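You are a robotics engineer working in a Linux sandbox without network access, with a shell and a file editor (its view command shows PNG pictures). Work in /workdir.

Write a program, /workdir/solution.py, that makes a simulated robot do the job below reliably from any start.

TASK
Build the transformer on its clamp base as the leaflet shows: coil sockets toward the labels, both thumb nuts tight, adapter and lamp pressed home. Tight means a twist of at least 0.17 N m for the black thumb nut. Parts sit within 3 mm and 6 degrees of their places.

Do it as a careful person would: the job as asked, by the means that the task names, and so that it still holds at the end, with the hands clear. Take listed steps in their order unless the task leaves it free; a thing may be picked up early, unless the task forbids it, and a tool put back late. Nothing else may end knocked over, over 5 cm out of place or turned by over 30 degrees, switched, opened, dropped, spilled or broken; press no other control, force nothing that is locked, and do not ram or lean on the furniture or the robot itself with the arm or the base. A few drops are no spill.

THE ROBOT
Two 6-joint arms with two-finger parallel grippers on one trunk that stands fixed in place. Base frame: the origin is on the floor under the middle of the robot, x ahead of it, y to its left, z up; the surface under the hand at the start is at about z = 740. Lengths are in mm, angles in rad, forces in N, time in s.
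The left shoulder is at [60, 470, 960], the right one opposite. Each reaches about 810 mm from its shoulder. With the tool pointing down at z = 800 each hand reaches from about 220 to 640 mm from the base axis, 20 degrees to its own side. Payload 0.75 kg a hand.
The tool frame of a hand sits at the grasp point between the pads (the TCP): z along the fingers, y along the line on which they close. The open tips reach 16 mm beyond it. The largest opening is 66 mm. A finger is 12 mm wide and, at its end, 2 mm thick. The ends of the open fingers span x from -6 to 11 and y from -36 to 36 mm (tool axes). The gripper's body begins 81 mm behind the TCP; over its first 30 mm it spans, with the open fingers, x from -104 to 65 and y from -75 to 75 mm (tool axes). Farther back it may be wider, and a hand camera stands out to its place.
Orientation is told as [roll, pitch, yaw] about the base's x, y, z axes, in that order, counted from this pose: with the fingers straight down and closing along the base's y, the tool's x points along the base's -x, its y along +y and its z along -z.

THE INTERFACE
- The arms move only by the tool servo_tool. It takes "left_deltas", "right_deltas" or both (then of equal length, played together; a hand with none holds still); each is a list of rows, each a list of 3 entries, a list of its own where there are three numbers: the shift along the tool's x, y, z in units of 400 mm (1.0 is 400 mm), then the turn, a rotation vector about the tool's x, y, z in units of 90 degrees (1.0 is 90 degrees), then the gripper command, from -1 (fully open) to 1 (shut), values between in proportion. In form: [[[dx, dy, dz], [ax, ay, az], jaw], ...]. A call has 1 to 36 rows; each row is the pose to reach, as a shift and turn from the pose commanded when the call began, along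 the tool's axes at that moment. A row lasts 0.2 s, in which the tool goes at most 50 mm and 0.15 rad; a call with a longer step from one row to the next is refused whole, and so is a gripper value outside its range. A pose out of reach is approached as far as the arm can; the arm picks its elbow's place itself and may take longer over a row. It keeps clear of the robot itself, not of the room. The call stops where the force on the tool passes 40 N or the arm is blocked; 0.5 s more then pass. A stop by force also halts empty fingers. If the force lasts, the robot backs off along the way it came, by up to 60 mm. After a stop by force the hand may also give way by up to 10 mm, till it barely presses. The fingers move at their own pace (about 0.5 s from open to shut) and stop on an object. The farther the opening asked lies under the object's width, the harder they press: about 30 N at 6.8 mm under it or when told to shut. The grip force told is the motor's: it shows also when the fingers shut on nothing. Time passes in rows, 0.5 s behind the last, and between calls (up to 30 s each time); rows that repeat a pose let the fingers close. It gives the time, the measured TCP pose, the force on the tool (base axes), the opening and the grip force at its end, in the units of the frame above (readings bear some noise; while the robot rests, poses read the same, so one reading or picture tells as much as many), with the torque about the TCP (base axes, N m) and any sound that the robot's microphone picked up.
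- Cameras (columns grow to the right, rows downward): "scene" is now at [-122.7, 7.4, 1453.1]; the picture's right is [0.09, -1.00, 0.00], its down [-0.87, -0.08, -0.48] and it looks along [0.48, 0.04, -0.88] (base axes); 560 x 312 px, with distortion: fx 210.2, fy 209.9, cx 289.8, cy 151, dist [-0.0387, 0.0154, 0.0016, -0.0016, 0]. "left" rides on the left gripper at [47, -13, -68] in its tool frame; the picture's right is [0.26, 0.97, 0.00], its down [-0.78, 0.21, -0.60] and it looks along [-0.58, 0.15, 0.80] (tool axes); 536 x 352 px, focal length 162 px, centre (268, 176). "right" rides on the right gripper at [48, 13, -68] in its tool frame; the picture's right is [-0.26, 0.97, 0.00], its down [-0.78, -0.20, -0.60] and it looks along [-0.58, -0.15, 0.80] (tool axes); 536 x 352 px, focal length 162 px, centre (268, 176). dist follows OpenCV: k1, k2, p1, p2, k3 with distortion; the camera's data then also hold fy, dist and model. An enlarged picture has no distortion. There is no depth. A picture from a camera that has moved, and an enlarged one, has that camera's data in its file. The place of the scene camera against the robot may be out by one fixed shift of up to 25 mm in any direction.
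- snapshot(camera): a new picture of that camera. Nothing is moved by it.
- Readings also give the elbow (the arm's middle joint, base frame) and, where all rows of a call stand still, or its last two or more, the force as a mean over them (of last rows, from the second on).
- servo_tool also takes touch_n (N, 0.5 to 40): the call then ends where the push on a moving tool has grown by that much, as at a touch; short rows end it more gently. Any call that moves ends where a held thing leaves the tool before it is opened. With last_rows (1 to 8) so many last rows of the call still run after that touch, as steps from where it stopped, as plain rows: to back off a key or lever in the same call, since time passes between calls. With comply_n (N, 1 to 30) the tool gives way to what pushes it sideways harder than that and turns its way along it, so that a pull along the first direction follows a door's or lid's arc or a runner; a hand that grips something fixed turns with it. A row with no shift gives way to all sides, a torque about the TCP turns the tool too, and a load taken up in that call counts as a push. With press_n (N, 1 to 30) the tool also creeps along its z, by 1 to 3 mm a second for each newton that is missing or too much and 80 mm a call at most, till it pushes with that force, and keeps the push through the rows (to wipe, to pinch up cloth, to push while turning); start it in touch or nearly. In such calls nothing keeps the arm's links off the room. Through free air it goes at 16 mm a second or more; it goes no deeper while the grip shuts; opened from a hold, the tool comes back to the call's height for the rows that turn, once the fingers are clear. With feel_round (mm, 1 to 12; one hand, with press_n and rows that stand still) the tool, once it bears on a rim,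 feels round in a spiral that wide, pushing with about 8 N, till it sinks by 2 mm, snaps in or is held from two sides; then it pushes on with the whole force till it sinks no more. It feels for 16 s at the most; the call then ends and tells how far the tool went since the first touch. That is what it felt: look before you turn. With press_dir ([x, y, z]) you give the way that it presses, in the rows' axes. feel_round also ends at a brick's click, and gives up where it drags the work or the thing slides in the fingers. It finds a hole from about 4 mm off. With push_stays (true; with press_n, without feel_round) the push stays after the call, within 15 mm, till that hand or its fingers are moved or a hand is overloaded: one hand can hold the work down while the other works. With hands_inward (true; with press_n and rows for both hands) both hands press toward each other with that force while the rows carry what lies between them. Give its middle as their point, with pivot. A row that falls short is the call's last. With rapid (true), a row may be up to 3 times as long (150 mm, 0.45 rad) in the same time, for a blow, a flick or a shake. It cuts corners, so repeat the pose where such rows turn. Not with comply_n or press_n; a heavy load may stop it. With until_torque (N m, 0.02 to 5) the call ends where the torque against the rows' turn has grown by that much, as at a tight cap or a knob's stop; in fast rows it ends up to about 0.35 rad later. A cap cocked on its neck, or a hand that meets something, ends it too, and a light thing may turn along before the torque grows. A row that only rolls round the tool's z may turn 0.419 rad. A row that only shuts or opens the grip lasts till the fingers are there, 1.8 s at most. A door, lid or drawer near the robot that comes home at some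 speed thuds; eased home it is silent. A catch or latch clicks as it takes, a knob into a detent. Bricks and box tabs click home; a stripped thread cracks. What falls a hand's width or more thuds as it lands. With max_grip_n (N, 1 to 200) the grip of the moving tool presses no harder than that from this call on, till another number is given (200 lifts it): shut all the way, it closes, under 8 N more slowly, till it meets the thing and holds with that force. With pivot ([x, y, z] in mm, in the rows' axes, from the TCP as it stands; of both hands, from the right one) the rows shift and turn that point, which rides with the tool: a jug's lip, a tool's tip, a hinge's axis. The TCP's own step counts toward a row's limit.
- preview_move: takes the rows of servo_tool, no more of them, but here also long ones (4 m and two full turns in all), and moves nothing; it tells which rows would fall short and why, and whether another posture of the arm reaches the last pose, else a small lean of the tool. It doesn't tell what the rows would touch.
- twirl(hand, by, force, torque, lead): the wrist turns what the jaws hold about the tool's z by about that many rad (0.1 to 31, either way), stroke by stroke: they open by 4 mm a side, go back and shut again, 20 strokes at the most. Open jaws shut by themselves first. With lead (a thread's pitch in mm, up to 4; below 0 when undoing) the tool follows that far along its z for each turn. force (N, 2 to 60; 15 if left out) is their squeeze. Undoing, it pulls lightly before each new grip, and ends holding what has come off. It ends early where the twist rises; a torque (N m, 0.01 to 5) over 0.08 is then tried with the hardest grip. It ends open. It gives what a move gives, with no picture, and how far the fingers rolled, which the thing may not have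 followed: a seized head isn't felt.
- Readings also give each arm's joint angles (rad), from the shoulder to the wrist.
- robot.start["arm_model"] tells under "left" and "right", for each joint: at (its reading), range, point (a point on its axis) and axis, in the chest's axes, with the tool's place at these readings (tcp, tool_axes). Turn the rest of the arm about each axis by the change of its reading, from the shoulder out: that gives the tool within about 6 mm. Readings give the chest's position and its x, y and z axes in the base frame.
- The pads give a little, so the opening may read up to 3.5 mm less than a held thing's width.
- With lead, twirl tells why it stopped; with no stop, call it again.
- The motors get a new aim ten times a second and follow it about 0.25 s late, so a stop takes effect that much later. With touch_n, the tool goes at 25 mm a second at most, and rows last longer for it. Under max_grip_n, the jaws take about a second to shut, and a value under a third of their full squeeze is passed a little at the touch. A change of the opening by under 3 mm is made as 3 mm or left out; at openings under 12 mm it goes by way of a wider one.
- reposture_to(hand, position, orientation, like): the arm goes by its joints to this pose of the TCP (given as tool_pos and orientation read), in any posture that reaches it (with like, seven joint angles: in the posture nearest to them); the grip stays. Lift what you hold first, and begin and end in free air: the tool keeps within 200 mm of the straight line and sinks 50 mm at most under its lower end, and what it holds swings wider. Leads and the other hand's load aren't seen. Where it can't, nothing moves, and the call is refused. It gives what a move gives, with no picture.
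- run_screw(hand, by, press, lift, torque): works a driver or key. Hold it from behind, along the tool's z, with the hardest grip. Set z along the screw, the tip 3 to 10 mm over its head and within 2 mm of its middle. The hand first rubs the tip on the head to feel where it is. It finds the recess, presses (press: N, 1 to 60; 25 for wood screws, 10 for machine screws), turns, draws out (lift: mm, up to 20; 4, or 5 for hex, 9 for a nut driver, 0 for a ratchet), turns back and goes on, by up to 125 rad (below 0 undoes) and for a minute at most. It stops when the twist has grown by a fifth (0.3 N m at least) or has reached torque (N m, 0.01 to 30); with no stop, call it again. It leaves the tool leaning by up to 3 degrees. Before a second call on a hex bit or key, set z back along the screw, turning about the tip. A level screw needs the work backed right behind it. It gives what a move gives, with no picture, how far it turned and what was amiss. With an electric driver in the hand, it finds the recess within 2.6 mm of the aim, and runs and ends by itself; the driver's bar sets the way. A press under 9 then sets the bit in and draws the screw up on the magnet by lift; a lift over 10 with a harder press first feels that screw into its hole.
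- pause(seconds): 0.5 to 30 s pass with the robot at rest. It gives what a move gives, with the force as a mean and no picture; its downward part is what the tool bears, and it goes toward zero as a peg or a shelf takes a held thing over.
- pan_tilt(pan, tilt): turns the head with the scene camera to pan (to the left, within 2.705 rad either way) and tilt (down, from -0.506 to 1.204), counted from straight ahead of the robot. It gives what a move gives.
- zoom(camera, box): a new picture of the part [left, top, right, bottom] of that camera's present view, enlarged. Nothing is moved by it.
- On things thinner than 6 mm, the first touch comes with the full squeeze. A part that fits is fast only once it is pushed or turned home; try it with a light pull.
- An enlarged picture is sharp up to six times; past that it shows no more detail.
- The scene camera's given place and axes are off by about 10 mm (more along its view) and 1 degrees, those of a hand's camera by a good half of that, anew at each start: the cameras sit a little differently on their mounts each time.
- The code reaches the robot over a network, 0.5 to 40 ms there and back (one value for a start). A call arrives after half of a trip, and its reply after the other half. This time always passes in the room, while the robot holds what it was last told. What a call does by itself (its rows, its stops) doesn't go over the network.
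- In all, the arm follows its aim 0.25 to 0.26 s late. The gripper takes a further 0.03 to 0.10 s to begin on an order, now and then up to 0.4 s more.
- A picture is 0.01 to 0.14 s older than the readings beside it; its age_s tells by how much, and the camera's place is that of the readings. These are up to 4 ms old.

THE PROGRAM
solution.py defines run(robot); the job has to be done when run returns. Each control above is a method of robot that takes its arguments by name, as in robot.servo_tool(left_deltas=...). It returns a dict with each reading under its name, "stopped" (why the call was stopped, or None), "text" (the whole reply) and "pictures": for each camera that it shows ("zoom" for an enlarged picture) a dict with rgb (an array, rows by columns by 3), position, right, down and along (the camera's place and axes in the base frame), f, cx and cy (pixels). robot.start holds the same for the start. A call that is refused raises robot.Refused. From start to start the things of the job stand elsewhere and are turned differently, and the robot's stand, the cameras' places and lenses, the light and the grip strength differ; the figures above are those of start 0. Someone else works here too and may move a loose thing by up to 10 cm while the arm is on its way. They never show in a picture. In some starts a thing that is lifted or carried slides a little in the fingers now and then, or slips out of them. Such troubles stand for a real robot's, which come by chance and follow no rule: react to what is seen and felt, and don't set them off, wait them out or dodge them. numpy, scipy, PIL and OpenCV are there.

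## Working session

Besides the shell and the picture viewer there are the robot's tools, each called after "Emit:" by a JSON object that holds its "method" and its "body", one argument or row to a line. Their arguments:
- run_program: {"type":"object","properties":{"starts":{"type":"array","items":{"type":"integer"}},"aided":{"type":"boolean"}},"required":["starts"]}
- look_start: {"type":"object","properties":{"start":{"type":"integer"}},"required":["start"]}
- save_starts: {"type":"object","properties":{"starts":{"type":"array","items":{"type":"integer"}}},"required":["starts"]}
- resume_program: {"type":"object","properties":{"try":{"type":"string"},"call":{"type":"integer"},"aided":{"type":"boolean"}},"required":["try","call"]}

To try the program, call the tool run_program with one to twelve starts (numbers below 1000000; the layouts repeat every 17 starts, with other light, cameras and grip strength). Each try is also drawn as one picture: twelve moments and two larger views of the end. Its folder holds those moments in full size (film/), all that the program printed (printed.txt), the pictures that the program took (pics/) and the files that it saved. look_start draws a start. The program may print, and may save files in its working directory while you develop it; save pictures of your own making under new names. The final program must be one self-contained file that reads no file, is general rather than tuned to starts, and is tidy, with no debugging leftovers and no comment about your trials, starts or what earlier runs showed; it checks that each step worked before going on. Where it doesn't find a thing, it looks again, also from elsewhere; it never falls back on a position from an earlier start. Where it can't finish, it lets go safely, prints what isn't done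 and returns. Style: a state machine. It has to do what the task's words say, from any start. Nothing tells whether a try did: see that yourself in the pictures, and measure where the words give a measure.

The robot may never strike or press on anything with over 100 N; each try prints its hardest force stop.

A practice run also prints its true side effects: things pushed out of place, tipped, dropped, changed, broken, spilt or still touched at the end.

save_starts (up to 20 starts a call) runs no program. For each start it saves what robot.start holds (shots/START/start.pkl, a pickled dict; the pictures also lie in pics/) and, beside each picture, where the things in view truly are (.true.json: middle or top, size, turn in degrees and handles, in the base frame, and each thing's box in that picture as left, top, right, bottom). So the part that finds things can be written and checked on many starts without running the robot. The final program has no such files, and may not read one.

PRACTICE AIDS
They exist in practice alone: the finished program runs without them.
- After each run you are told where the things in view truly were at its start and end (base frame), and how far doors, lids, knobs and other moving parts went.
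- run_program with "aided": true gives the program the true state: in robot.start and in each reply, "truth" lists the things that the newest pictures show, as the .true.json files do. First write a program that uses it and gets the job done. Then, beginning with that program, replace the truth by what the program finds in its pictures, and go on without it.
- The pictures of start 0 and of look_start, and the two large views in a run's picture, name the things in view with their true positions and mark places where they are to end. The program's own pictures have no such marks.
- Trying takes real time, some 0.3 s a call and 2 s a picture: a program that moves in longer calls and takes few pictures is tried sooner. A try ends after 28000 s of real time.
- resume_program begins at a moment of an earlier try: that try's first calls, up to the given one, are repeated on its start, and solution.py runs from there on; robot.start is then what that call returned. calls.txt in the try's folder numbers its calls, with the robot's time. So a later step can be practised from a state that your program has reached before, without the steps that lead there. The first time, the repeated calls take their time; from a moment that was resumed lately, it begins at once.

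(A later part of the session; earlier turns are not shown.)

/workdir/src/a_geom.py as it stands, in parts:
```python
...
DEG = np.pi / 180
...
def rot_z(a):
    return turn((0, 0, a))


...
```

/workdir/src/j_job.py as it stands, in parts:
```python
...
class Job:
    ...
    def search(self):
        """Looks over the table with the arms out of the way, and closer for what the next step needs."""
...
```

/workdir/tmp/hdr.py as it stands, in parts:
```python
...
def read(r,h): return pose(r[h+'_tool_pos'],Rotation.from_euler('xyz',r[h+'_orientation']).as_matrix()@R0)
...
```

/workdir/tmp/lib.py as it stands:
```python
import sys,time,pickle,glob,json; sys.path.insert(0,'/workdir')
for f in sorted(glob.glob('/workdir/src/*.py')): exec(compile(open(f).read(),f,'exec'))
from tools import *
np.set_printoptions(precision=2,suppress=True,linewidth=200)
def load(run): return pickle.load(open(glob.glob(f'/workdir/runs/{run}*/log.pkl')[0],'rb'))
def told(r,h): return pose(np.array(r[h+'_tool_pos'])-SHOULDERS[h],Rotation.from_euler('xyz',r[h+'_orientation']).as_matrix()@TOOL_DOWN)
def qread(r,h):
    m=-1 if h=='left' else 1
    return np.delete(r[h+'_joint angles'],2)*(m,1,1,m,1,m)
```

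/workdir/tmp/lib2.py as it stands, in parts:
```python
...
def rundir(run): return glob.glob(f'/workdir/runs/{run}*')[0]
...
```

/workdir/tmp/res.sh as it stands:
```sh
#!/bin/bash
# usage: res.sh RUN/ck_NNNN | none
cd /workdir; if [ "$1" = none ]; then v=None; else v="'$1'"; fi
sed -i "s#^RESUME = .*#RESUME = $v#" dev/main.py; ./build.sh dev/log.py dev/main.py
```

Emit:
{"method": "run_program", "body": {
  "starts": [100,101,102,103,104,105,106,107,108,109,110,111],
  "aided": false
}}

```text
start 100: the program ran to its end; ended at 927 s after 767 calls; force stops 0; side effects: none; picture: runs/051_start100/film.png
truly, at the start (base frame, mm): horseshoe core middle [620.0, 308.0, 750.0], turned 87.0 degrees; iron yoke middle [397.0, 285.0, 759.0], turned -73.0 degrees; clamp bar middle [522.0, 265.0, 764.0], turned -90.0 degrees; blue coil middle [411.0, -174.0, 771.0], turned -98.0 degrees; red coil middle [362.0, -92.0, 771.0], turned -82.0 degrees; black thumb nut middle [302.0, 156.0, 756.0], turned 57.0 degrees; black thumb nut middle [332.0, -260.0, 747.0], turned 123.0 degrees; coax adapter middle [431.0, -250.0, 754.0], turned -14.0 degrees; white lamp module middle [600.0, -170.0, 748.0], turned -3.0 degrees; clamp base middle [445.0, 70.0, 813.0], turned -90.0 degrees; transformer kit board middle [435.0, 70.0, 754.0], turned -90.0 degrees
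truly, at the end (base frame, mm): horseshoe core middle [445.0, 70.0, 798.0], turned 90.0 degrees; iron yoke middle [444.0, 69.0, 843.0], turned 91.0 degrees; clamp bar middle [445.0, 69.0, 858.0], turned 90.0 degrees; blue coil middle [432.0, 106.0, 805.0], turned -91.0 degrees; red coil middle [432.0, 34.0, 805.0], turned -90.0 degrees; black thumb nut middle [445.0, 152.0, 871.0], turned 45.0 degrees; black thumb nut middle [445.0, -12.0, 871.0], turned -90.0 degrees; coax adapter middle [408.0, 106.0, 815.0], turned 89.0 degrees; white lamp module middle [408.0, 34.0, 817.0], turned 90.0 degrees; orange resistor module middle [528.0, 598.0, 767.0], turned -90.0 degrees; brown resistor module middle [529.0, 643.0, 767.0], turned -90.0 degrees; link module middle [579.0, 598.0, 767.0], turned -90.0 degrees; transistor module middle [529.0, 688.0, 767.0], turned -90.0 degrees
The transformer is built.

start 101: the program ran to its end; ended at 975 s after 885 calls; force stops 0; side effects: none; picture: runs/051_start101/film.png
truly, at the start (base frame, mm): horseshoe core middle [524.0, 212.0, 784.0], turned 106.0 degrees; iron yoke middle [397.0, 241.0, 759.0], turned -172.0 degrees; clamp bar middle [572.0, 215.0, 764.0], turned -90.0 degrees; blue coil middle [448.0, -210.0, 771.0], turned -33.0 degrees; red coil middle [636.0, -240.0, 769.0], turned 127.0 degrees; black thumb nut middle [313.0, -326.0, 747.0], turned -161.0 degrees; black thumb nut middle [382.0, -238.0, 756.0], turned -93.0 degrees; coax adapter middle [552.0, -302.0, 754.0], turned 40.0 degrees; white lamp module middle [616.0, -316.0, 748.0], turned 75.0 degrees; clamp base middle [495.0, 20.0, 813.0], turned -90.0 degrees; transformer kit board middle [485.0, 20.0, 754.0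], turned -90.0 degrees; transformer leaflet middle [747.0, 175.0, 873.0], turned -93.0 degrees
truly, at the end (base frame, mm): horseshoe core middle [495.0, 19.0, 798.0], turned 90.0 degrees; iron yoke middle [496.0, 19.0, 843.0], turned -90.0 degrees; clamp bar middle [495.0, 20.0, 858.0], turned -90.0 degrees; blue coil middle [482.0, 54.0, 805.0], turned -90.0 degrees; red coil middle [482.0, -17.0, 805.0], turned -90.0 degrees; black thumb nut middle [495.0, -62.0, 871.0], turned 178.0 degrees; black thumb nut middle [495.0, 102.0, 871.0], turned 123.0 degrees; coax adapter middle [458.0, 54.0, 815.0], turned 90.0 degrees; white lamp module middle [458.0, -17.0, 817.0], turned 90.0 degrees; orange resistor module middle [578.0, 548.0, 767.0], turned -90.0 degrees; brown resistor module middle [579.0, 593.0, 767.0], turned -90.0 degrees; transistor module middle [579.0, 638.0, 767.0], turned -90.0 degrees
core: the left arm was stopped: stopped in row 6 (left hand): the held thing left the tool; the commanded pose is now the measured one
blue coil: the right arm was stopped: stopped in row 7 (right hand): the held thing left the tool; the commanded pose is now the measured one
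The transformer is built.

start 102: the program ran to its end; ended at 905 s after 791 calls; force stops 0; side effects: none; picture: runs/051_start102/film.png
truly, at the start (base frame, mm): horseshoe core middle [450.0, 265.0, 784.0], turned -90.0 degrees; iron yoke middle [334.0, 255.0, 759.0], turned 29.0 degrees; clamp bar middle [522.0, 265.0, 764.0], turned -90.0 degrees; blue coil middle [432.0, -180.0, 771.0], turned -90.0 degrees; red coil middle [437.0, -98.0, 771.0], turned 81.0 degrees; black thumb nut middle [324.0, -232.0, 756.0], turned 83.0 degrees; black thumb nut middle [345.0, -170.0, 756.0], turned 90.0 degrees; coax adapter middle [478.0, -247.0, 755.0], turned -67.0 degrees; white lamp module middle [302.0, -26.0, 757.0], turned 141.0 degrees; clamp base middle [445.0, 70.0, 813.0], turned -90.0 degrees; transformer kit board middle [435.0, 70.0, 754.0], turned -90.0 degrees; transformer leaflet middle [729.0, 134.0, 873.0], turned -87.0 degrees
truly, at the end (base frame, mm): horseshoe core middle [445.0, 71.0, 798.0], turned 90.0 degrees; iron yoke middle [446.0, 70.0, 843.0], turned -90.0 degrees; clamp bar middle [445.0, 70.0, 858.0], turned 90.0 degrees; blue coil middle [433.0, 106.0, 805.0], turned -91.0 degrees; red coil middle [432.0, 35.0, 805.0], turned -90.0 degrees; black thumb nut middle [445.0, -12.0, 871.0], turned -45.0 degrees; black thumb nut middle [445.0, 152.0, 871.0], turned 44.0 degrees; coax adapter middle [408.0, 107.0, 815.0], turned 89.0 degrees; white lamp module middle [408.0, 35.0, 817.0], turned 90.0 degrees; orange resistor module middle [528.0, 598.0, 767.0], turned -90.0 degrees; brown resistor module middle [529.0, 643.0, 767.0], turned -90.0 degrees; link module middle [579.0, 598.0, 767.0], turned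 -90.0 degrees; transistor module middle [529.0, 688.0, 767.0], turned -90.0 degrees
adapter: it is not where it was
lamp: it does not go down
The transformer is built.

start 103: the program ran to its end; ended at 848 s after 738 calls; force stops 0; side effects: none; picture: runs/051_start103/film.png
truly, at the start (base frame, mm): horseshoe core middle [308.0, -2.0, 775.0], turned 85.0 degrees; iron yoke middle [640.0, 185.0, 750.0], turned -91.0 degrees; clamp bar middle [572.0, 215.0, 764.0], turned -90.0 degrees; blue coil middle [482.0, -230.0, 771.0], turned -90.0 degrees; red coil middle [355.0, -307.0, 769.0], turned -31.0 degrees; black thumb nut middle [488.0, -173.0, 756.0], turned -48.0 degrees; black thumb nut middle [395.0, -220.0, 756.0], turned 90.0 degrees; coax adapter middle [446.0, -328.0, 748.0], turned 158.0 degrees; white lamp module middle [644.0, -246.0, 748.0], turned -44.0 degrees; clamp base middle [495.0, 20.0, 813.0], turned -90.0 degrees; transformer kit board middle [485.0, 20.0, 754.0], turned -90.0 degrees
truly, at the end (base frame, mm): horseshoe core middle [496.0, 20.0, 798.0], turned 90.0 degrees; iron yoke middle [497.0, 19.0, 843.0], turned -90.0 degrees; clamp bar middle [496.0, 19.0, 858.0], turned -90.0 degrees; blue coil middle [483.0, 55.0, 805.0], turned -90.0 degrees; red coil middle [484.0, -16.0, 805.0], turned -89.0 degrees; black thumb nut middle [495.0, 102.0, 871.0], turned -41.0 degrees; black thumb nut middle [495.0, -62.0, 871.0], turned -75.0 degrees; coax adapter middle [459.0, 55.0, 815.0], turned 90.0 degrees; white lamp module middle [460.0, -16.0, 817.0], turned 91.0 degrees; orange resistor module middle [578.0, 548.0, 767.0], turned -90.0 degrees; brown resistor module middle [579.0, 593.0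, 767.0], turned -90.0 degrees; transistor module middle [579.0, 638.0, 767.0], turned -90.0 degrees
red coil: the right arm was stopped: stopped in row 6 (right hand): the held thing left the tool; the commanded pose is now the measured one
The transformer is built.

start 104: the program ran to its end; ended at 930 s after 837 calls; force stops 0; side effects: none; picture: runs/051_start104/film.png
truly, at the start (base frame, mm): horseshoe core middle [500.0, 215.0, 784.0], turned -90.0 degrees; iron yoke middle [323.0, 224.0, 750.0], turned -76.0 degrees; clamp bar middle [572.0, 215.0, 764.0], turned -90.0 degrees; blue coil middle [469.0, -227.0, 771.0], turned 136.0 degrees; red coil middle [635.0, -190.0, 768.0], turned 180.0 degrees; black thumb nut middle [353.0, -153.0, 756.0], turned 128.0 degrees; black thumb nut middle [384.0, -262.0, 756.0], turned -161.0 degrees; coax adapter middle [575.0, -241.0, 779.0], turned -90.0 degrees; white lamp module middle [647.0, -281.0, 748.0], turned -111.0 degrees; clamp base middle [495.0, 20.0, 813.0], turned -90.0 degrees; transformer kit board middle [485.0, 20.0, 754.0], turned -90.0 degrees
truly, at the end (base frame, mm): horseshoe core middle [494.0, 19.0, 798.0], turned -90.0 degrees; iron yoke middle [495.0, 18.0, 843.0], turned 90.0 degrees; clamp bar middle [495.0, 19.0, 858.0], turned -90.0 degrees; blue coil middle [482.0, 53.0, 805.0], turned -90.0 degrees; red coil middle [482.0, -17.0, 805.0], turned -90.0 degrees; black thumb nut middle [495.0, 101.0, 871.0], turned 82.0 degrees; black thumb nut middle [494.0, -63.0, 871.0], turned 99.0 degrees; coax adapter middle [457.0, 53.0, 815.0], turned -90.0 degrees; white lamp module middle [458.0, -17.0, 817.0], turned 90.0 degrees; orange resistor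 module middle [578.0, 548.0, 767.0], turned -90.0 degrees; brown resistor module middle [579.0, 593.0, 767.0], turned -90.0 degrees
The transformer is built.

start 105: the program ran to its end; ended at 864 s after 787 calls; force stops 0; side effects: none; picture: runs/051_start105/film.png
truly, at the start (base frame, mm): horseshoe core middle [613.0, -40.0, 750.0], turned -87.0 degrees; iron yoke middle [408.0, 176.0, 759.0], turned 161.0 degrees; clamp bar middle [522.0, 165.0, 764.0], turned -90.0 degrees; blue coil middle [432.0, -280.0, 771.0], turned -90.0 degrees; red coil middle [655.0, -188.0, 762.0], turned -157.0 degrees; black thumb nut middle [272.0, -159.0, 747.0], turned 11.0 degrees; black thumb nut middle [345.0, -270.0, 756.0], turned 90.0 degrees; coax adapter middle [370.0, -336.0, 757.0], turned -126.0 degrees; white lamp module middle [559.0, -206.0, 757.0], turned 77.0 degrees; clamp base middle [445.0, -30.0, 813.0], turned -90.0 degrees; transformer kit board middle [435.0, -30.0, 754.0], turned -90.0 degrees
truly, at the end (base frame, mm): horseshoe core middle [445.0, -30.0, 798.0], turned -90.0 degrees; iron yoke middle [445.0, -31.0, 843.0], turned -90.0 degrees; clamp bar middle [444.0, -31.0, 858.0], turned -90.0 degrees; blue coil middle [432.0, 5.0, 805.0], turned -90.0 degrees; red coil middle [432.0, -66.0, 805.0], turned -90.0 degrees; black thumb nut middle [445.0, 52.0, 871.0], turned -99.0 degrees; black thumb nut middle [445.0, -112.0, 871.0], turned 122.0 degrees; coax adapter middle [408.0, 4.0, 815.0], turned 90.0 degrees; white lamp module middle [407.0, -66.0, 817.0], turned 90.0 degrees; orange resistor module middle [528.0, 498.0, 767.0], turned -90.0 degrees; brown resistor module middle [529.0, 543.0, 767.0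], turned -90.0 degrees; transistor module middle [529.0, 588.0, 767.0], turned -90.0 degrees; link module middle [579.0, 498.0, 767.0], turned -90.0 degrees; link module middle [580.0, 543.0, 767.0], turned -90.0 degrees; orange resistor module middle [580.0, 588.0, 767.0], turned -90.0 degrees
The transformer is built.

start 106: the program ran to its end; ended at 995 s after 863 calls; force stops 0; side effects: none; picture: runs/051_start106/film.png
truly, at the start (base frame, mm): horseshoe core middle [617.0, 148.0, 750.0], turned 93.0 degrees; iron yoke middle [412.0, 285.0, 759.0], turned -108.0 degrees; clamp bar middle [522.0, 265.0, 764.0], turned -90.0 degrees; blue coil middle [433.0, -180.0, 771.0], turned -90.0 degrees; red coil middle [433.0, -95.0, 771.0], turned -90.0 degrees; black thumb nut middle [636.0, -119.0, 747.0], turned -30.0 degrees; black thumb nut middle [345.0, -170.0, 756.0], turned 90.0 degrees; coax adapter middle [461.0, -257.0, 753.0], turned -151.0 degrees; white lamp module middle [608.0, -199.0, 748.0], turned 150.0 degrees; clamp base middle [445.0, 70.0, 813.0], turned -90.0 degrees; transformer kit board middle [435.0, 70.0, 754.0], turned -90.0 degrees; transformer leaflet middle [763.0, 155.0, 873.0], turned -86.0 degrees
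truly, at the end (base frame, mm): horseshoe core middle [445.0, 70.0, 798.0], turned 90.0 degrees; iron yoke middle [447.0, 69.0, 843.0], turned -90.0 degrees; clamp bar middle [445.0, 71.0, 858.0], turned 90.0 degrees; blue coil middle [432.0, 106.0, 805.0], turned -90.0 degrees; red coil middle [432.0, 34.0, 805.0], turned -89.0 degrees; black thumb nut middle [445.0, 152.0, 871.0], turned -79.0 degrees; black thumb nut middle [445.0, -12.0, 871.0], turned -87.0 degrees; coax adapter middle [408.0, 106.0, 815.0], turned 90.0 degrees; white lamp module middle [408.0, 34.0, 817.0], turned 91.0 degrees; orange resistor module middle [528.0, 598.0, 767.0], turned -90.0 degrees; brown resistor module middle [528.0, 643.0, 767.0], turned -90.0 degrees; link module middle [579.0, 598.0, 767.0], turned -90.0 degrees; transistor module middle [528.0, 688.0, 767.0], turned -90.0 degrees
blue coil: the left arm was stopped: stopped in row 6 (left hand): the held thing left the tool; the commanded pose is now the measured one
The transformer is built.

start 107: the program ran to its end; ended at 898 s after 837 calls; force stops 0; side effects: none; picture: runs/051_start107/film.png
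truly, at the start (base frame, mm): horseshoe core middle [400.0, 315.0, 784.0], turned -90.0 degrees; iron yoke middle [275.0, 347.0, 759.0], turned 105.0 degrees; clamp bar middle [472.0, 315.0, 764.0], turned -90.0 degrees; blue coil middle [382.0, -130.0, 771.0], turned -90.0 degrees; red coil middle [382.0, -45.0, 771.0], turned -90.0 degrees; black thumb nut middle [504.0, -50.0, 756.0], turned 75.0 degrees; black thumb nut middle [295.0, -120.0, 756.0], turned 90.0 degrees; coax adapter middle [398.0, -233.0, 748.0], turned 82.0 degrees; white lamp module middle [450.0, -51.0, 757.0], turned -47.0 degrees; clamp base middle [395.0, 120.0, 813.0], turned -90.0 degrees; transformer kit board middle [385.0, 120.0, 754.0], turned -90.0 degrees; transformer leaflet middle [659.0, 282.0, 873.0], turned -84.0 degrees; blue cloth middle [714.0, -175.0, 763.0], its own corners [[737.0, -133.0, 741.0], [785.0, -245.0, 746.0], [607.0, -210.0, 741.0], [656.0, -51.0, 747.0]], 20% lying open
truly, at the end (base frame, mm): horseshoe core middle [394.0, 120.0, 798.0], turned 90.0 degrees; iron yoke middle [395.0, 120.0, 843.0], turned 90.0 degrees; clamp bar middle [394.0, 120.0, 858.0], turned -90.0 degrees; blue coil middle [382.0, 156.0, 805.0], turned -91.0 degrees; red coil middle [382.0, 84.0, 805.0], turned -90.0 degrees; black thumb nut middle [395.0, 203.0, 871.0], turned -63.0 degrees; black thumb nut middle [394.0, 39.0, 871.0], turned -133.0 degrees; coax adapter middle [358.0, 156.0, 815.0], turned 89.0 degrees; white lamp module middle [357.0, 84.0, 817.0], turned 90.0 degrees; orange resistor module middle [478.0, 648.0, 767.0], turned -90.0 degrees; brown resistor module middle [479.0, 693.0, 767.0], turned -90.0 degrees; link module middle [529.0, 648.0, 767.0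], turned -90.0 degrees; link module middle [530.0, 693.0, 767.0], turned -90.0 degrees; transistor module middle [479.0, 738.0, 767.0], turned -90.0 degrees
The transformer is built.

start 108: the program ran to its end; ended at 1023 s after 872 calls; force stops 0; side effects: none; picture: runs/051_start108/film.png
truly, at the start (base frame, mm): horseshoe core middle [431.0, 292.0, 784.0], turned 91.0 degrees; iron yoke middle [326.0, 249.0, 759.0], turned 22.0 degrees; clamp bar middle [522.0, 265.0, 764.0], turned -90.0 degrees; blue coil middle [432.0, -180.0, 771.0], turned -90.0 degrees; red coil middle [480.0, -94.0, 771.0], turned 178.0 degrees; black thumb nut middle [298.0, -296.0, 747.0], turned 159.0 degrees; black thumb nut middle [335.0, -213.0, 756.0], turned 73.0 degrees; coax adapter middle [509.0, -234.0, 757.0], turned 88.0 degrees; white lamp module middle [593.0, -123.0, 748.0], turned -164.0 degrees; clamp base middle [445.0, 70.0, 813.0], turned -90.0 degrees; transformer kit board middle [435.0, 70.0, 754.0], turned -90.0 degrees; transformer leaflet middle [745.0, 170.0, 873.0], turned -90.0 degrees
truly, at the end (base frame, mm): horseshoe core middle [444.0, 69.0, 798.0], turned -90.0 degrees; iron yoke middle [445.0, 70.0, 843.0], turned 91.0 degrees; clamp bar middle [445.0, 69.0, 858.0], turned 90.0 degrees; blue coil middle [432.0, 105.0, 805.0], turned -91.0 degrees; red coil middle [432.0, 34.0, 805.0], turned -89.0 degrees; black thumb nut middle [445.0, -12.0, 871.0], turned 154.0 degrees; black thumb nut middle [445.0, 152.0, 871.0], turned 108.0 degrees; coax adapter middle [407.0, 105.0, 815.0], turned 89.0 degrees; white lamp module middle [408.0, 33.0, 817.0], turned 91.0 degrees; orange resistor module middle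 [528.0, 598.0, 767.0], turned -90.0 degrees; brown resistor module middle [529.0, 643.0, 767.0], turned -90.0 degrees; link module middle [579.0, 598.0, 767.0], turned -90.0 degrees; transistor module middle [529.0, 688.0, 767.0], turned -90.0 degrees
The transformer is built.

start 109: the program ran to its end; ended at 986 s after 888 calls; force stops 0; side effects: none; picture: runs/051_start109/film.png
truly, at the start (base frame, mm): horseshoe core middle [324.0, 245.0, 784.0], turned -14.0 degrees; iron yoke middle [273.0, 64.0, 750.0], turned 95.0 degrees; clamp bar middle [522.0, 265.0, 764.0], turned -90.0 degrees; blue coil middle [441.0, -156.0, 771.0], turned 86.0 degrees; red coil middle [432.0, -95.0, 771.0], turned -90.0 degrees; black thumb nut middle [569.0, -143.0, 756.0], turned 105.0 degrees; black thumb nut middle [345.0, -170.0, 756.0], turned 90.0 degrees; coax adapter middle [475.0, -288.0, 748.0], turned 170.0 degrees; white lamp module middle [602.0, -246.0, 748.0], turned 177.0 degrees; clamp base middle [445.0, 70.0, 813.0], turned -90.0 degrees; transformer kit board middle [435.0, 70.0, 754.0], turned -90.0 degrees
truly, at the end (base frame, mm): horseshoe core middle [445.0, 70.0, 798.0], turned -90.0 degrees; iron yoke middle [445.0, 70.0, 843.0], turned -90.0 degrees; clamp bar middle [445.0, 70.0, 858.0], turned -90.0 degrees; blue coil middle [432.0, 105.0, 805.0], turned -90.0 degrees; red coil middle [432.0, 34.0, 805.0], turned -89.0 degrees; black thumb nut middle [444.0, 152.0, 871.0], turned 42.0 degrees; black thumb nut middle [445.0, -12.0, 871.0], turned -87.0 degrees; coax adapter middle [408.0, 106.0, 815.0], turned 90.0 degrees; white lamp module middle [408.0, 34.0, 817.0], turned 91.0 degrees; orange resistor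 module middle [528.0, 598.0, 767.0], turned -90.0 degrees; brown resistor module middle [529.0, 643.0, 767.0], turned -90.0 degrees; link module middle [579.0, 598.0, 767.0], turned -90.0 degrees; transistor module middle [529.0, 688.0, 767.0], turned -90.0 degrees; link module middle [580.0, 643.0, 767.0], turned -90.0 degrees
blue coil: the right arm was stopped: stopped in row 6 (right hand): the held thing left the tool; the commanded pose is now the measured one
The transformer is built.

start 110: the program ran to its end; ended at 964 s after 821 calls; force stops 0; side effects: none; picture: runs/051_start110/film.png
truly, at the start (base frame, mm): horseshoe core middle [452.0, 256.0, 784.0], turned 8.0 degrees; iron yoke middle [301.0, 202.0, 759.0], turned -106.0 degrees; clamp bar middle [522.0, 265.0, 764.0], turned -90.0 degrees; blue coil middle [412.0, -173.0, 771.0], turned 105.0 degrees; red coil middle [432.0, -95.0, 771.0], turned -90.0 degrees; black thumb nut middle [567.0, -92.0, 756.0], turned -164.0 degrees; black thumb nut middle [345.0, -170.0, 756.0], turned 90.0 degrees; coax adapter middle [461.0, -276.0, 748.0], turned -95.0 degrees; white lamp module middle [578.0, 51.0, 755.0], turned 2.0 degrees; clamp base middle [445.0, 70.0, 813.0], turned -90.0 degrees; transformer kit board middle [435.0, 70.0, 754.0], turned -90.0 degrees
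truly, at the end (base frame, mm): horseshoe core middle [444.0, 70.0, 798.0], turned 90.0 degrees; iron yoke middle [446.0, 70.0, 843.0], turned -90.0 degrees; clamp bar middle [445.0, 70.0, 858.0], turned -90.0 degrees; blue coil middle [431.0, 105.0, 805.0], turned -90.0 degrees; red coil middle [432.0, 35.0, 805.0], turned -90.0 degrees; black thumb nut middle [444.0, 152.0, 871.0], turned -135.0 degrees; black thumb nut middle [444.0, -12.0, 871.0], turned -51.0 degrees; coax adapter middle [407.0, 106.0, 815.0], turned 90.0 degrees; white lamp module middle [407.0, 36.0, 817.0], turned 90.0 degrees; orange resistor module middle [528.0, 598.0, 767.0], turned -90.0 degrees; brown resistor module middle [529.0, 643.0, 767.0], turned -90.0 degrees; link module middle [579.0, 598.0, 767.0], turned -90.0 degrees; transistor module middle [529.0, 688.0, 767.0], turned -90.0 degrees
The transformer is built.

start 111: the program ran to its end; ended at 970 s after 807 calls; force stops 0; side effects: none; picture: runs/051_start111/film.png
truly, at the start (base frame, mm): horseshoe core middle [450.0, 265.0, 784.0], turned -90.0 degrees; iron yoke middle [333.0, 288.0, 759.0], turned -32.0 degrees; clamp bar middle [522.0, 265.0, 764.0], turned -90.0 degrees; blue coil middle [432.0, -180.0, 771.0], turned -90.0 degrees; red coil middle [608.0, -130.0, 767.0], turned -79.0 degrees; black thumb nut middle [507.0, -92.0, 756.0], turned 82.0 degrees; black thumb nut middle [345.0, -170.0, 756.0], turned 90.0 degrees; coax adapter middle [533.0, -255.0, 751.0], turned -178.0 degrees; white lamp module middle [301.0, -214.0, 757.0], turned -65.0 degrees; clamp base middle [445.0, 70.0, 813.0], turned -90.0 degrees; transformer kit board middle [435.0, 70.0, 754.0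], turned -90.0 degrees
truly, at the end (base frame, mm): horseshoe core middle [445.0, 70.0, 798.0], turned 90.0 degrees; iron yoke middle [445.0, 69.0, 843.0], turned 90.0 degrees; clamp bar middle [445.0, 69.0, 858.0], turned 89.0 degrees; blue coil middle [432.0, 105.0, 805.0], turned -91.0 degrees; red coil middle [432.0, 34.0, 805.0], turned -89.0 degrees; black thumb nut middle [445.0, 152.0, 871.0], turned -100.0 degrees; black thumb nut middle [445.0, -12.0, 871.0], turned -167.0 degrees; coax adapter middle [408.0, 106.0, 815.0], turned 89.0 degrees; white lamp module middle [408.0, 33.0, 817.0], turned 91.0 degrees; orange resistor module middle [528.0, 598.0, 767.0], turned -90.0 degrees; brown resistor module middle [529.0, 643.0, 767.0], turned -90.0 degrees; link module middle [579.0, 598.0, 767.0], turned -90.0 degrees; transistor module middle [529.0, 688.0, 767.0], turned -90.0 degrees
The transformer is built.
```

```bash
cd /workdir && cp solution.py keep/solution_051.py && rm -rf keep/src_051 && cp -r src keep/src_051 && sed -i 's/^MAX_CALLS = .*/MAX_CALLS = 2600/' dev/main.py && tmp/res.sh none && cat tmp/t42.py && df -h /workdir | tail -1
```

```text
2798 solution.py
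exec(open('/workdir/tmp/lib2.py').read())
import sys,re
for run in sys.argv[1:]:
    log=load(run); T={}; last=None; out=[]
    states={int(m.group(1)):m.group(2) for m in re.finditer(r'\[(\d+) \d+s\] == (\w+)',open(rundir(run)+'/trace.txt').read())}
    for i,l in enumerate(log):
        for t in l[2].get('truth') or []: T[t['name']]=t
        if 'iron yoke' in T and 'horseshoe core' in T and 'clamp base' in T:
            b=T['clamp base']; R=rot_z(b['yaw']*DEG)
            d=(np.array(T['iron yoke']['centre'])-b['centre'])@R; c=(np.array(T['horseshoe core']['centre'])-b['centre'])@R
            if norm(d[:2])<8 and abs(T['iron yoke']['centre'][2]-843)<1.5:
                v=(tuple(d[:2].round(1)),tuple(c[:2].round(1)),round(T['iron yoke']['yaw']-b['yaw'],1))
                if v!=last:
                    st=states[max(k for k in states if k<=i)]
                    out.append(f'{i}{st[:4]} y{d[0]:.0f},{d[1]:.0f} c{c[0]:.0f},{c[1]:.0f} {v[2]:.0f}')
                last=v
    o=[x for k,x in enumerate(out) if k==0 or x.split(' ',1)[1]!=out[k-1].split(' ',1)[1]]
    print(run,' | '.join(o[:int(os.environ.get("N",16))]))
print(T['iron yoke'])
/dev/vda        252G   15G   67G  18% /
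```

Emit:
{"method": "run_program", "body": {
  "starts": [106,110,102],
  "aided": true
}}

```text
start 106: the program ran to its end; ended at 1045 s after 909 calls; force stops 0; side effects: none; picture: runs/052_start106/film.png
truly, at the start (base frame, mm): horseshoe core middle [617.0, 148.0, 750.0], turned 93.0 degrees; iron yoke middle [412.0, 285.0, 759.0], turned -108.0 degrees; clamp bar middle [522.0, 265.0, 764.0], turned -90.0 degrees; blue coil middle [433.0, -180.0, 771.0], turned -90.0 degrees; red coil middle [433.0, -95.0, 771.0], turned -90.0 degrees; black thumb nut middle [636.0, -119.0, 747.0], turned -30.0 degrees; black thumb nut middle [345.0, -170.0, 756.0], turned 90.0 degrees; coax adapter middle [461.0, -257.0, 753.0], turned -151.0 degrees; white lamp module middle [608.0, -199.0, 748.0], turned 150.0 degrees; clamp base middle [445.0, 70.0, 813.0], turned -90.0 degrees; transformer kit board middle [435.0, 70.0, 754.0], turned -90.0 degrees; transformer leaflet middle [763.0, 155.0, 873.0], turned -86.0 degrees
truly, at the end (base frame, mm): horseshoe core middle [445.0, 71.0, 798.0], turned 90.0 degrees; iron yoke middle [444.0, 71.0, 843.0], turned -90.0 degrees; clamp bar middle [445.0, 71.0, 858.0], turned 90.0 degrees; blue coil middle [432.0, 106.0, 805.0], turned -90.0 degrees; red coil middle [432.0, 35.0, 805.0], turned -90.0 degrees; black thumb nut middle [445.0, 153.0, 871.0], turned -55.0 degrees; black thumb nut middle [445.0, -11.0, 871.0], turned -52.0 degrees; coax adapter middle [408.0, 107.0, 815.0], turned 90.0 degrees; white lamp module middle [408.0, 35.0, 817.0], turned 90.0 degrees; orange resistor module middle [528.0, 598.0, 767.0], turned -90.0 degrees; brown resistor module middle [528.0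, 643.0, 767.0], turned -90.0 degrees; link module middle [579.0, 598.0, 767.0], turned -90.0 degrees; transistor module middle [528.0, 688.0, 767.0], turned -90.0 degrees; link module middle [579.0, 643.0, 767.0], turned -90.0 degrees
The transformer is built.

start 110: the program ran to its end; ended at 1061 s after 911 calls; force stops 0; side effects: none; picture: runs/052_start110/film.png
truly, at the start (base frame, mm): horseshoe core middle [452.0, 256.0, 784.0], turned 8.0 degrees; iron yoke middle [301.0, 202.0, 759.0], turned -106.0 degrees; clamp bar middle [522.0, 265.0, 764.0], turned -90.0 degrees; blue coil middle [412.0, -173.0, 771.0], turned 105.0 degrees; red coil middle [432.0, -95.0, 771.0], turned -90.0 degrees; black thumb nut middle [567.0, -92.0, 756.0], turned -164.0 degrees; black thumb nut middle [345.0, -170.0, 756.0], turned 90.0 degrees; coax adapter middle [461.0, -276.0, 748.0], turned -95.0 degrees; white lamp module middle [578.0, 51.0, 755.0], turned 2.0 degrees; clamp base middle [445.0, 70.0, 813.0], turned -90.0 degrees; transformer kit board middle [435.0, 70.0, 754.0], turned -90.0 degrees
truly, at the end (base frame, mm): horseshoe core middle [444.0, 70.0, 798.0], turned 90.0 degrees; iron yoke middle [443.0, 70.0, 843.0], turned 90.0 degrees; clamp bar middle [445.0, 69.0, 858.0], turned 90.0 degrees; blue coil middle [431.0, 106.0, 805.0], turned -90.0 degrees; red coil middle [432.0, 34.0, 805.0], turned -89.0 degrees; black thumb nut middle [445.0, 152.0, 871.0], turned -74.0 degrees; black thumb nut middle [445.0, -12.0, 871.0], turned -65.0 degrees; coax adapter middle [407.0, 106.0, 815.0], turned 90.0 degrees; white lamp module middle [407.0, 34.0, 817.0], turned 91.0 degrees; orange resistor module middle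 [528.0, 598.0, 767.0], turned -90.0 degrees; brown resistor module middle [529.0, 643.0, 767.0], turned -90.0 degrees; link module middle [579.0, 598.0, 767.0], turned -90.0 degrees; transistor module middle [529.0, 688.0, 767.0], turned -90.0 degrees
The transformer is built.

start 102: the program ran to its end; ended at 943 s after 818 calls; force stops 0; side effects: none; picture: runs/052_start102/film.png
truly, at the start (base frame, mm): horseshoe core middle [450.0, 265.0, 784.0], turned -90.0 degrees; iron yoke middle [334.0, 255.0, 759.0], turned 29.0 degrees; clamp bar middle [522.0, 265.0, 764.0], turned -90.0 degrees; blue coil middle [432.0, -180.0, 771.0], turned -90.0 degrees; red coil middle [437.0, -98.0, 771.0], turned 81.0 degrees; black thumb nut middle [324.0, -232.0, 756.0], turned 83.0 degrees; black thumb nut middle [345.0, -170.0, 756.0], turned 90.0 degrees; coax adapter middle [478.0, -247.0, 755.0], turned -67.0 degrees; white lamp module middle [302.0, -26.0, 757.0], turned 141.0 degrees; clamp base middle [445.0, 70.0, 813.0], turned -90.0 degrees; transformer kit board middle [435.0, 70.0, 754.0], turned -90.0 degrees; transformer leaflet middle [729.0, 134.0, 873.0], turned -87.0 degrees
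truly, at the end (base frame, mm): horseshoe core middle [445.0, 70.0, 798.0], turned 90.0 degrees; iron yoke middle [446.0, 71.0, 843.0], turned 90.0 degrees; clamp bar middle [445.0, 70.0, 858.0], turned -90.0 degrees; blue coil middle [432.0, 106.0, 805.0], turned -91.0 degrees; red coil middle [432.0, 35.0, 805.0], turned -90.0 degrees; black thumb nut middle [445.0, -12.0, 871.0], turned -57.0 degrees; black thumb nut middle [445.0, 152.0, 871.0], turned -52.0 degrees; coax adapter middle [408.0, 107.0, 815.0], turned 89.0 degrees; white lamp module middle [408.0, 34.0, 817.0], turned 90.0 degrees; orange resistor module middle [528.0, 598.0, 767.0], turned -90.0 degrees; brown resistor module middle [529.0, 643.0, 767.0], turned -90.0 degrees; link module middle [579.0, 598.0, 767.0], turned -90.0 degrees; transistor module middle [529.0, 688.0, 767.0], turned -90.0 degrees
adapter: it is not where it was
The transformer is built.
```

```bash
cd /workdir && cat > tmp/t71.py <<'E'
exec(open('/workdir/tmp/lib2.py').read())
import sys,re
for d in sorted(sum([glob.glob(f'/workdir/runs/{p}*') for p in sys.argv[1:]],[])):
    run=os.path.basename(d); log=load(run); T={}
    tr=open(d+'/trace.txt').read()
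    ev=[(int(m.group(1)),m.group(2)) for m in re.finditer(r'\[(\d+) \d+s\] (bar (?:left|right) at|thumb nut (?:left|right) at|adapter (?:left|right) at|lamp (?:left|right) at)',tr)]
    marks={}
    for c,n in ev: marks.setdefault(n.split()[0],c)
    marks['end']=len(log)-1
    hist={}
    for i,l in enumerate(log):
        for t in l[2].get('truth') or []: T[t['name']]=t
        for k,c in marks.items():
            if c==i:
                b=T['clamp base']; R=rot_z(b['yaw']*DEG)
                hist[k]=((np.array(T['iron yoke']['centre'])-b['centre'])@R)[:2].round(0)+0.0
    print(run,' '.join(f'{k[:3]} {v[0]:.0f},{v[1]:.0f}' for k,v in hist.items()))
E
python tmp/t71.py 042 043 052
```

```text
042_start64 bar 1,0 thu 1,0 ada 1,0 lam 1,0 end 1,1
042_start65 bar 1,-1 thu 1,-2 ada 1,-2 lam 1,-1 end 1,-1
042_start66 bar 0,0 thu 0,0 ada -1,0 lam -1,1 end -1,1
042_start67 bar 1,0 thu 1,0 ada 1,0 lam 0,0 end 0,1
042_start68 bar 1,0 thu 1,0 ada 1,0 lam 2,0 end 2,0
042_start69 bar 1,1 thu 1,1 ada 1,1 lam 1,1 end 1,1
042_start70 bar 0,1 thu 1,1 ada 1,1 lam 1,1 end 1,1
042_start71 bar 0,0 thu 0,0 ada 0,0 lam 0,0 end 0,-1
042_start72 bar 0,1 thu 0,1 ada 0,1 lam 0,1 end 0,2
042_start73 bar 0,-1 thu 0,-1 ada 0,-1 lam 0,-2 end 1,-2
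042_start74 bar 1,1 thu 1,1 ada 1,2 lam 1,2 end 0,2
042_start78 bar 0,0 thu 0,0 ada 0,0 lam 0,1 end 0,1
043_start75 bar 0,0 thu 0,0 ada 0,0 lam 0,0 end 0,0
043_start76 bar 1,0 thu 1,0 ada 1,1 lam 1,1 end 1,0
043_start77 bar -1,0 thu -1,0 ada -1,-1 lam -1,-2 end -1,0
043_start79 bar 1,0 thu 1,0 ada 1,0 lam 1,0 end 1,-1
043_start80 bar 0,1 thu 0,1 ada 0,0 lam 0,1 end 0,-1
043_start81 bar 1,-1 thu 1,-1 ada 1,-1 lam 1,-2 end 1,-2
043_start82 bar 1,0 thu 1,0 ada 1,0 lam 1,1 end 1,1
043_start83 bar 1,-1 thu 1,-1 ada 1,-1 lam 0,-3 end 0,-2
043_start84 bar 1,-1 thu 1,-2 ada 0,-2 lam 0,-3 end 1,-3
043_start85 bar 1,1 thu 1,1 ada 1,1 lam 1,1 end 1,1
043_start86 bar 0,1 thu 0,1 ada 0,1 lam 0,1 end 0,0
043_start87 bar 1,1 thu 1,1 ada 1,1 lam 1,1 end 0,2
052_start102 bar 0,0 thu 0,0 ada -1,0 lam -1,1 end -1,1
052_start106 bar 0,0 thu 0,0 ada 0,0 lam 0,0 end 0,-1
052_start110 bar 0,0 thu 0,0 ada 0,0 lam 0,-2 end 0,-2
```

```bash
cd /workdir && cat > tmp/t72.py <<'E'
exec(open('/workdir/tmp/lib2.py').read())
import sys,re
for run in sys.argv[1:]:
    d=rundir(run); log=load(run); T={}; tr=open(d+'/trace.txt').read()
    c0=int(re.search(r'\[(\d+) \d+s\] adapter (?:left|right) at',tr).group(1))
    states={int(m.group(1)):m.group(2) for m in re.finditer(r'\[(\d+) \d+s\] == (\w+)',tr)}
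    last=None; print(run)
    for i,l in enumerate(log):
        for t in l[2].get('truth') or []: T[t['name']]=t
        if i<c0: continue
        st=states[max(k for k in states if k<i)]
        v=' '.join(f"{n.split()[-2 if 'coil' in n else -1][:4]} {T[n]['centre'][0]:.0f},{T[n]['centre'][2]:.0f} t{T[n]['tilt']}" for n in('clamp base','horseshoe core','iron yoke','clamp bar','blue coil','red coil'))
        F=[l[2].get(s+'_ft_force') for s in('left','right') if s+'_deltas' in l[1]]
        if v!=last or (st=='press' and F): print(i,st,v,F,l[2].get('heard') or '')
        last=v
E
python tmp/t72.py 052_start110 043_start84
```

```text
052_start110
737 check base 445,813 t0 core 445,798 t0 yoke 445,843 t0 bar 445,858 t0 blue 433,805 t1 red 433,805 t1 [] 
790 insert base 445,813 t0 core 445,798 t0 yoke 444,843 t0 bar 445,858 t0 blue 432,805 t2 red 433,805 t1 [[0.1, 0.1, 5.7]] 
796 press base 445,813 t0 core 445,798 t0 yoke 444,843 t0 bar 445,858 t0 blue 432,805 t2 red 433,805 t1 [None] 
797 press base 445,813 t0 core 445,798 t1 yoke 444,843 t1 bar 445,858 t0 blue 432,805 t2 red 432,805 t1 [[0.7, 0.7, 14.6]] 
800 press base 445,813 t0 core 445,798 t1 yoke 444,843 t1 bar 445,858 t0 blue 432,805 t2 red 432,805 t1 [None] 
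801 press base 445,813 t0 core 445,798 t1 yoke 443,843 t1 bar 445,858 t0 blue 432,805 t3 red 432,805 t1 [[5.1, -6.0, 16.6]] 
804 press base 445,813 t0 core 445,798 t1 yoke 443,843 t1 bar 445,858 t0 blue 432,805 t3 red 432,805 t1 [None] 
805 press base 445,813 t0 core 444,798 t1 yoke 443,843 t0 bar 445,858 t0 blue 431,805 t2 red 432,805 t1 [[4.9, -2.6, 16.0]] snap
806 release base 445,813 t0 core 444,798 t1 yoke 443,843 t1 bar 445,858 t0 blue 431,805 t2 red 432,805 t1 [[1.6, -2.2, -2.0]] 
834 set_down base 445,813 t0 core 445,798 t0 yoke 445,843 t0 bar 445,858 t0 blue 432,805 t1 red 432,805 t1 [[-3.2, 8.7, 5.6]] 
891 insert base 445,813 t0 core 445,798 t0 yoke 445,843 t0 bar 445,858 t0 blue 432,805 t1 red 433,805 t2 [[-5.3, -10.8, 6.5]] 
894 press base 445,813 t0 core 445,798 t0 yoke 445,843 t0 bar 445,858 t0 blue 432,805 t1 red 433,805 t2 [None] 
895 press base 445,813 t0 core 444,798 t1 yoke 444,843 t1 bar 445,858 t0 blue 432,805 t2 red 432,805 t3 [[1.4, 4.3, 14.1]] 
898 press base 445,813 t0 core 444,798 t1 yoke 444,843 t1 bar 445,858 t0 blue 432,805 t2 red 432,805 t3 [None] 
899 press base 445,813 t0 core 444,798 t1 yoke 444,843 t1 bar 445,858 t0 blue 432,805 t2 red 432,805 t3 [[4.2, 7.2, 18.4]] 
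902 press base 445,813 t0 core 444,798 t1 yoke 444,843 t1 bar 445,858 t0 blue 432,805 t2 red 432,805 t3 [None] 
903 press base 445,813 t0 core 444,798 t1 yoke 443,843 t1 bar 445,858 t0 blue 431,805 t2 red 431,805 t2 [[-1.7, -6.3, 18.7]] snap
904 release base 445,813 t0 core 444,798 t1 yoke 443,843 t1 bar 445,858 t0 blue 431,805 t2 red 432,805 t1 [[3.2, 9.2, -0.8]] 
043_start84
621 check base 495,813 t0 core 495,798 t0 yoke 493,843 t0 bar 495,858 t0 blue 482,805 t1 red 482,805 t1 [] 
655 insert base 495,813 t0 core 495,798 t0 yoke 493,843 t0 bar 495,858 t0 blue 482,805 t2 red 482,805 t1 [] 
656 insert base 495,813 t0 core 495,798 t0 yoke 493,843 t0 bar 495,858 t0 blue 483,805 t1 red 482,805 t1 [[-5.1, -4.5, 6.8]] 
659 press base 495,813 t0 core 495,798 t0 yoke 493,843 t0 bar 495,858 t0 blue 483,805 t1 red 482,805 t1 [None] 
660 press base 495,813 t0 core 495,798 t0 yoke 493,843 t0 bar 495,858 t0 blue 482,805 t2 red 482,805 t1 [[-2.3, -3.2, 12.1]] 
663 press base 495,813 t0 core 495,798 t0 yoke 493,843 t0 bar 495,858 t0 blue 482,805 t2 red 482,805 t1 [None] 
664 press base 495,813 t0 core 495,798 t1 yoke 492,843 t1 bar 495,858 t0 blue 482,805 t3 red 481,805 t1 [[3.4, 10.3, 16.3]] 
667 press base 495,813 t0 core 495,798 t1 yoke 492,843 t1 bar 495,858 t0 blue 482,805 t3 red 481,805 t1 [None] 
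668 press base 495,813 t0 core 494,798 t1 yoke 492,843 t0 bar 495,858 t0 blue 482,805 t3 red 481,805 t1 [[4.5, 7.7, 19.8]] snap
669 release base 495,813 t0 core 494,798 t1 yoke 492,843 t1 bar 495,858 t0 blue 482,805 t2 red 481,805 t1 [[-2.6, -10.6, -1.0]] 
698 set_down base 495,813 t0 core 495,798 t0 yoke 493,843 t0 bar 495,858 t0 blue 482,805 t2 red 482,805 t1 [[-1.1, -0.4, 6.6]] 
731 insert base 495,813 t0 core 495,798 t0 yoke 493,843 t0 bar 495,858 t0 blue 482,805 t2 red 482,805 t2 [[-2.0, 2.4, 7.1]] 
734 press base 495,813 t0 core 495,798 t0 yoke 493,843 t0 bar 495,858 t0 blue 482,805 t2 red 482,805 t2 [None] 
735 press base 495,813 t0 core 494,798 t1 yoke 492,843 t1 bar 495,858 t0 blue 482,805 t2 red 482,805 t3 [[4.2, 6.6, 12.3]] 
738 press base 495,813 t0 core 494,798 t1 yoke 492,843 t1 bar 495,858 t0 blue 482,805 t2 red 481,805 t3 [None] 
739 press base 495,813 t0 core 494,798 t1 yoke 492,843 t1 bar 495,858 t0 blue 482,805 t2 red 481,805 t3 [[7.8, 10.3, 15.5]] 
742 press base 495,813 t0 core 494,798 t1 yoke 492,843 t1 bar 495,858 t0 blue 482,805 t2 red 481,805 t3 [None] 
743 press base 495,813 t0 core 494,798 t1 yoke 492,843 t0 bar 495,858 t0 blue 482,805 t1 red 481,805 t3 [[10.8, 16.3, 20.1]] snap
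744 release base 495,813 t0 core 494,798 t1 yoke 492,843 t1 bar 495,858 t0 blue 482,805 t2 red 482,805 t1 [[1.3, 1.9, -2.4]] 
```

```bash
cd /workdir && cat > tmp/t73.py <<'E'
exec(open('/workdir/tmp/lib2.py').read())
import sys,re
for d in sorted(sum([glob.glob(f'/workdir/runs/{p}*') for p in sys.argv[1:]],[])):
    run=os.path.basename(d); log=load(run); tr=open(d+'/trace.txt').read()
    c0=int(re.search(r'\[(\d+) \d+s\] adapter (?:left|right) at',tr).group(1))
    states={int(m.group(1)):m.group(2) for m in re.finditer(r'\[(\d+) \d+s\] == (\w+)',tr)}
    last=None; out=[]; t0=None; clock=0
    for i,l in enumerate(log):
        clock=l[2].get('clock',clock)
        T={t['name']:t for t in l[2].get('truth') or []}
        if i<c0: continue
        st=states[max(k for k in states if k<i)]
        if st=='press': t0=clock; last=None; continue
        if t0 and 'iron yoke' in T and 'horseshoe core' in T:
            v=f"y{T['iron yoke']['centre'][0]%50:.0f}t{T['horseshoe core']['tilt']}"
            if v!=last: out.append(('| ' if last is None else '')+f'{clock-t0:.0f}s {v}')
            last=v
    print(run,' '.join(out),f'end {clock-t0:.0f}s')
E
python tmp/t73.py 042 043 052
```

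```text
042_start64 | 1s y45t0 80s y46t0 | 1s y46t0 end 17s
042_start65 | 1s y44t0 | 1s y44t0 end 12s
042_start66 | 2s y46t0 | 2s y46t0 end 17s
042_start67 | 2s y45t0 82s y46t0 | 1s y46t0 end 17s
042_start68 | 1s y46t0 | 1s y46t0 end 17s
042_start69 | 2s y46t0 | 2s y46t0 end 13s
042_start70 | 2s y46t0 | 2s y46t0 end 17s
042_start71 | 1s y45t0 67s y46t0 | 2s y44t1 end 16s
042_start72 | 2s y46t0 | 2s y46t0 | 1s y47t0 end 16s
042_start73 | 2s y43t1 30s y45t0 | 2s y43t1 end 18s
042_start74 | 2s y46t0 | 1s y46t0 end 16s
042_start78 | 1s y46t0 | 1s y46t0 end 16s
043_start75 | 1s y45t0 | 1s y45t0 end 16s
043_start76 | 1s y45t0 | 2s y44t1 end 17s
043_start77 | 2s y43t1 57s y44t0 | 1s y45t0 end 17s
043_start79 | 1s y45t0 | 1s y44t1 end 17s
043_start80 | 1s y46t0 | 2s y44t1 end 17s
043_start81 | 2s y43t1 42s y44t0 | 2s y43t1 end 17s
043_start82 | 1s y46t0 | 1s y46t0 end 12s
043_start83 | 2s y42t1 45s y44t0 | 2s y43t1 end 18s
043_start84 | 1s y42t1 39s y43t0 | 2s y42t1 end 17s
043_start85 | 1s y46t0 | 2s y46t0 end 17s
043_start86 | 2s y46t0 | 2s y45t1 end 18s
043_start87 | 2s y46t0 47s y46t1 47s y46t0 | 2s y47t0 end 17s
052_start102 | 1s y46t0 | 2s y46t0 end 17s
052_start106 | 1s y45t0 81s y46t0 | 1s y44t1 end 17s
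052_start110 | 1s y43t1 44s y45t0 | 2s y43t1 end 17s
```

```bash
cd /workdir && tail -2 runs/052_start110/calls.txt && cat > solution.py <<'E'
def run(robot):
    for k in range(10):
        r = robot.snapshot(camera="scene")
        T = {t['name']: t for t in r['truth']}
        print(r.get('clock'), [(T[n]['centre'], T[n]['tilt']) for n in ('iron yoke', 'horseshoe core', 'clamp bar') if n in T])
        robot.pause(seconds=10)
E
```

```text
910 1056.1 s zoom
911 1061.3 s servo_tool
```

Emit:
{"method": "resume_program", "body": {
  "try": "052_start110",
  "call": 911,
  "aided": true
}}

```text
start 110: the program ran to its end; ended at 1167 s after 20 calls; force stops 0; side effects: none; picture: runs/053_start110/film.png
truly, at the start (base frame, mm): horseshoe core middle [452.0, 256.0, 784.0], turned 8.0 degrees; iron yoke middle [301.0, 202.0, 759.0], turned -106.0 degrees; clamp bar middle [522.0, 265.0, 764.0], turned -90.0 degrees; blue coil middle [412.0, -173.0, 771.0], turned 105.0 degrees; red coil middle [432.0, -95.0, 771.0], turned -90.0 degrees; black thumb nut middle [567.0, -92.0, 756.0], turned -164.0 degrees; black thumb nut middle [345.0, -170.0, 756.0], turned 90.0 degrees; coax adapter middle [461.0, -276.0, 748.0], turned -95.0 degrees; white lamp module middle [578.0, 51.0, 755.0], turned 2.0 degrees; clamp base middle [445.0, 70.0, 813.0], turned -90.0 degrees; transformer kit board middle [435.0, 70.0, 754.0], turned -90.0 degrees
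truly, at the end (base frame, mm): horseshoe core middle [444.0, 70.0, 798.0], turned 90.0 degrees; iron yoke middle [443.0, 70.0, 843.0], turned 90.0 degrees; clamp bar middle [445.0, 69.0, 858.0], turned 90.0 degrees; blue coil middle [431.0, 106.0, 805.0], turned -90.0 degrees; red coil middle [432.0, 34.0, 805.0], turned -89.0 degrees; black thumb nut middle [445.0, 152.0, 871.0], turned -74.0 degrees; black thumb nut middle [445.0, -12.0, 871.0], turned -65.0 degrees; coax adapter middle [407.0, 106.0, 815.0], turned 90.0 degrees; white lamp module middle [407.0, 34.0, 817.0], turned 91.0 degrees; orange resistor module middle [528.0, 598.0, 767.0], turned -90.0 degrees; brown resistor module middle [529.0, 643.0, 767.0], turned -90.0 degrees; link module middle [579.0, 598.0, 767.0], turned -90.0 degrees; transistor module middle [529.0, 688.0, 767.0], turned -90.0 degrees
None [([443.0, 70.0, 843.0], 1), ([444.0, 70.0, 798.0], 1), ([445.0, 69.0, 858.0], 0)]
None [([443.0, 70.0, 843.0], 1), ([444.0, 70.0, 798.0], 1), ([445.0, 69.0, 858.0], 0)]
None [([443.0, 70.0, 843.0], 1), ([444.0, 70.0, 798.0], 1), ([445.0, 69.0, 858.0], 0)]
None [([443.0, 70.0, 843.0], 1), ([444.0, 70.0, 798.0], 1), ([445.0, 69.0, 858.0], 0)]
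None [([443.0, 70.0, 843.0], 1), ([444.0, 70.0, 798.0], 1), ([445.0, 69.0, 858.0], 0)]
None [([443.0, 70.0, 843.0], 1), ([444.0, 70.0, 798.0], 1), ([445.0, 69.0, 858.0], 0)]
None [([443.0, 70.0, 843.0], 1), ([444.0, 70.0, 798.0], 1), ([445.0, 69.0, 858.0], 0)]
None [([443.0, 70.0, 843.0], 1), ([444.0, 70.0, 798.0], 1), ([445.0, 69.0, 858.0], 0)]
None [([443.0, 70.0, 843.0], 1), ([444.0, 70.0, 798.0], 1), ([445.0, 69.0, 858.0], 0)]
None [([443.0, 70.0, 843.0], 1), ([444.0, 70.0, 798.0], 1), ([445.0, 69.0, 858.0], 0)]
```

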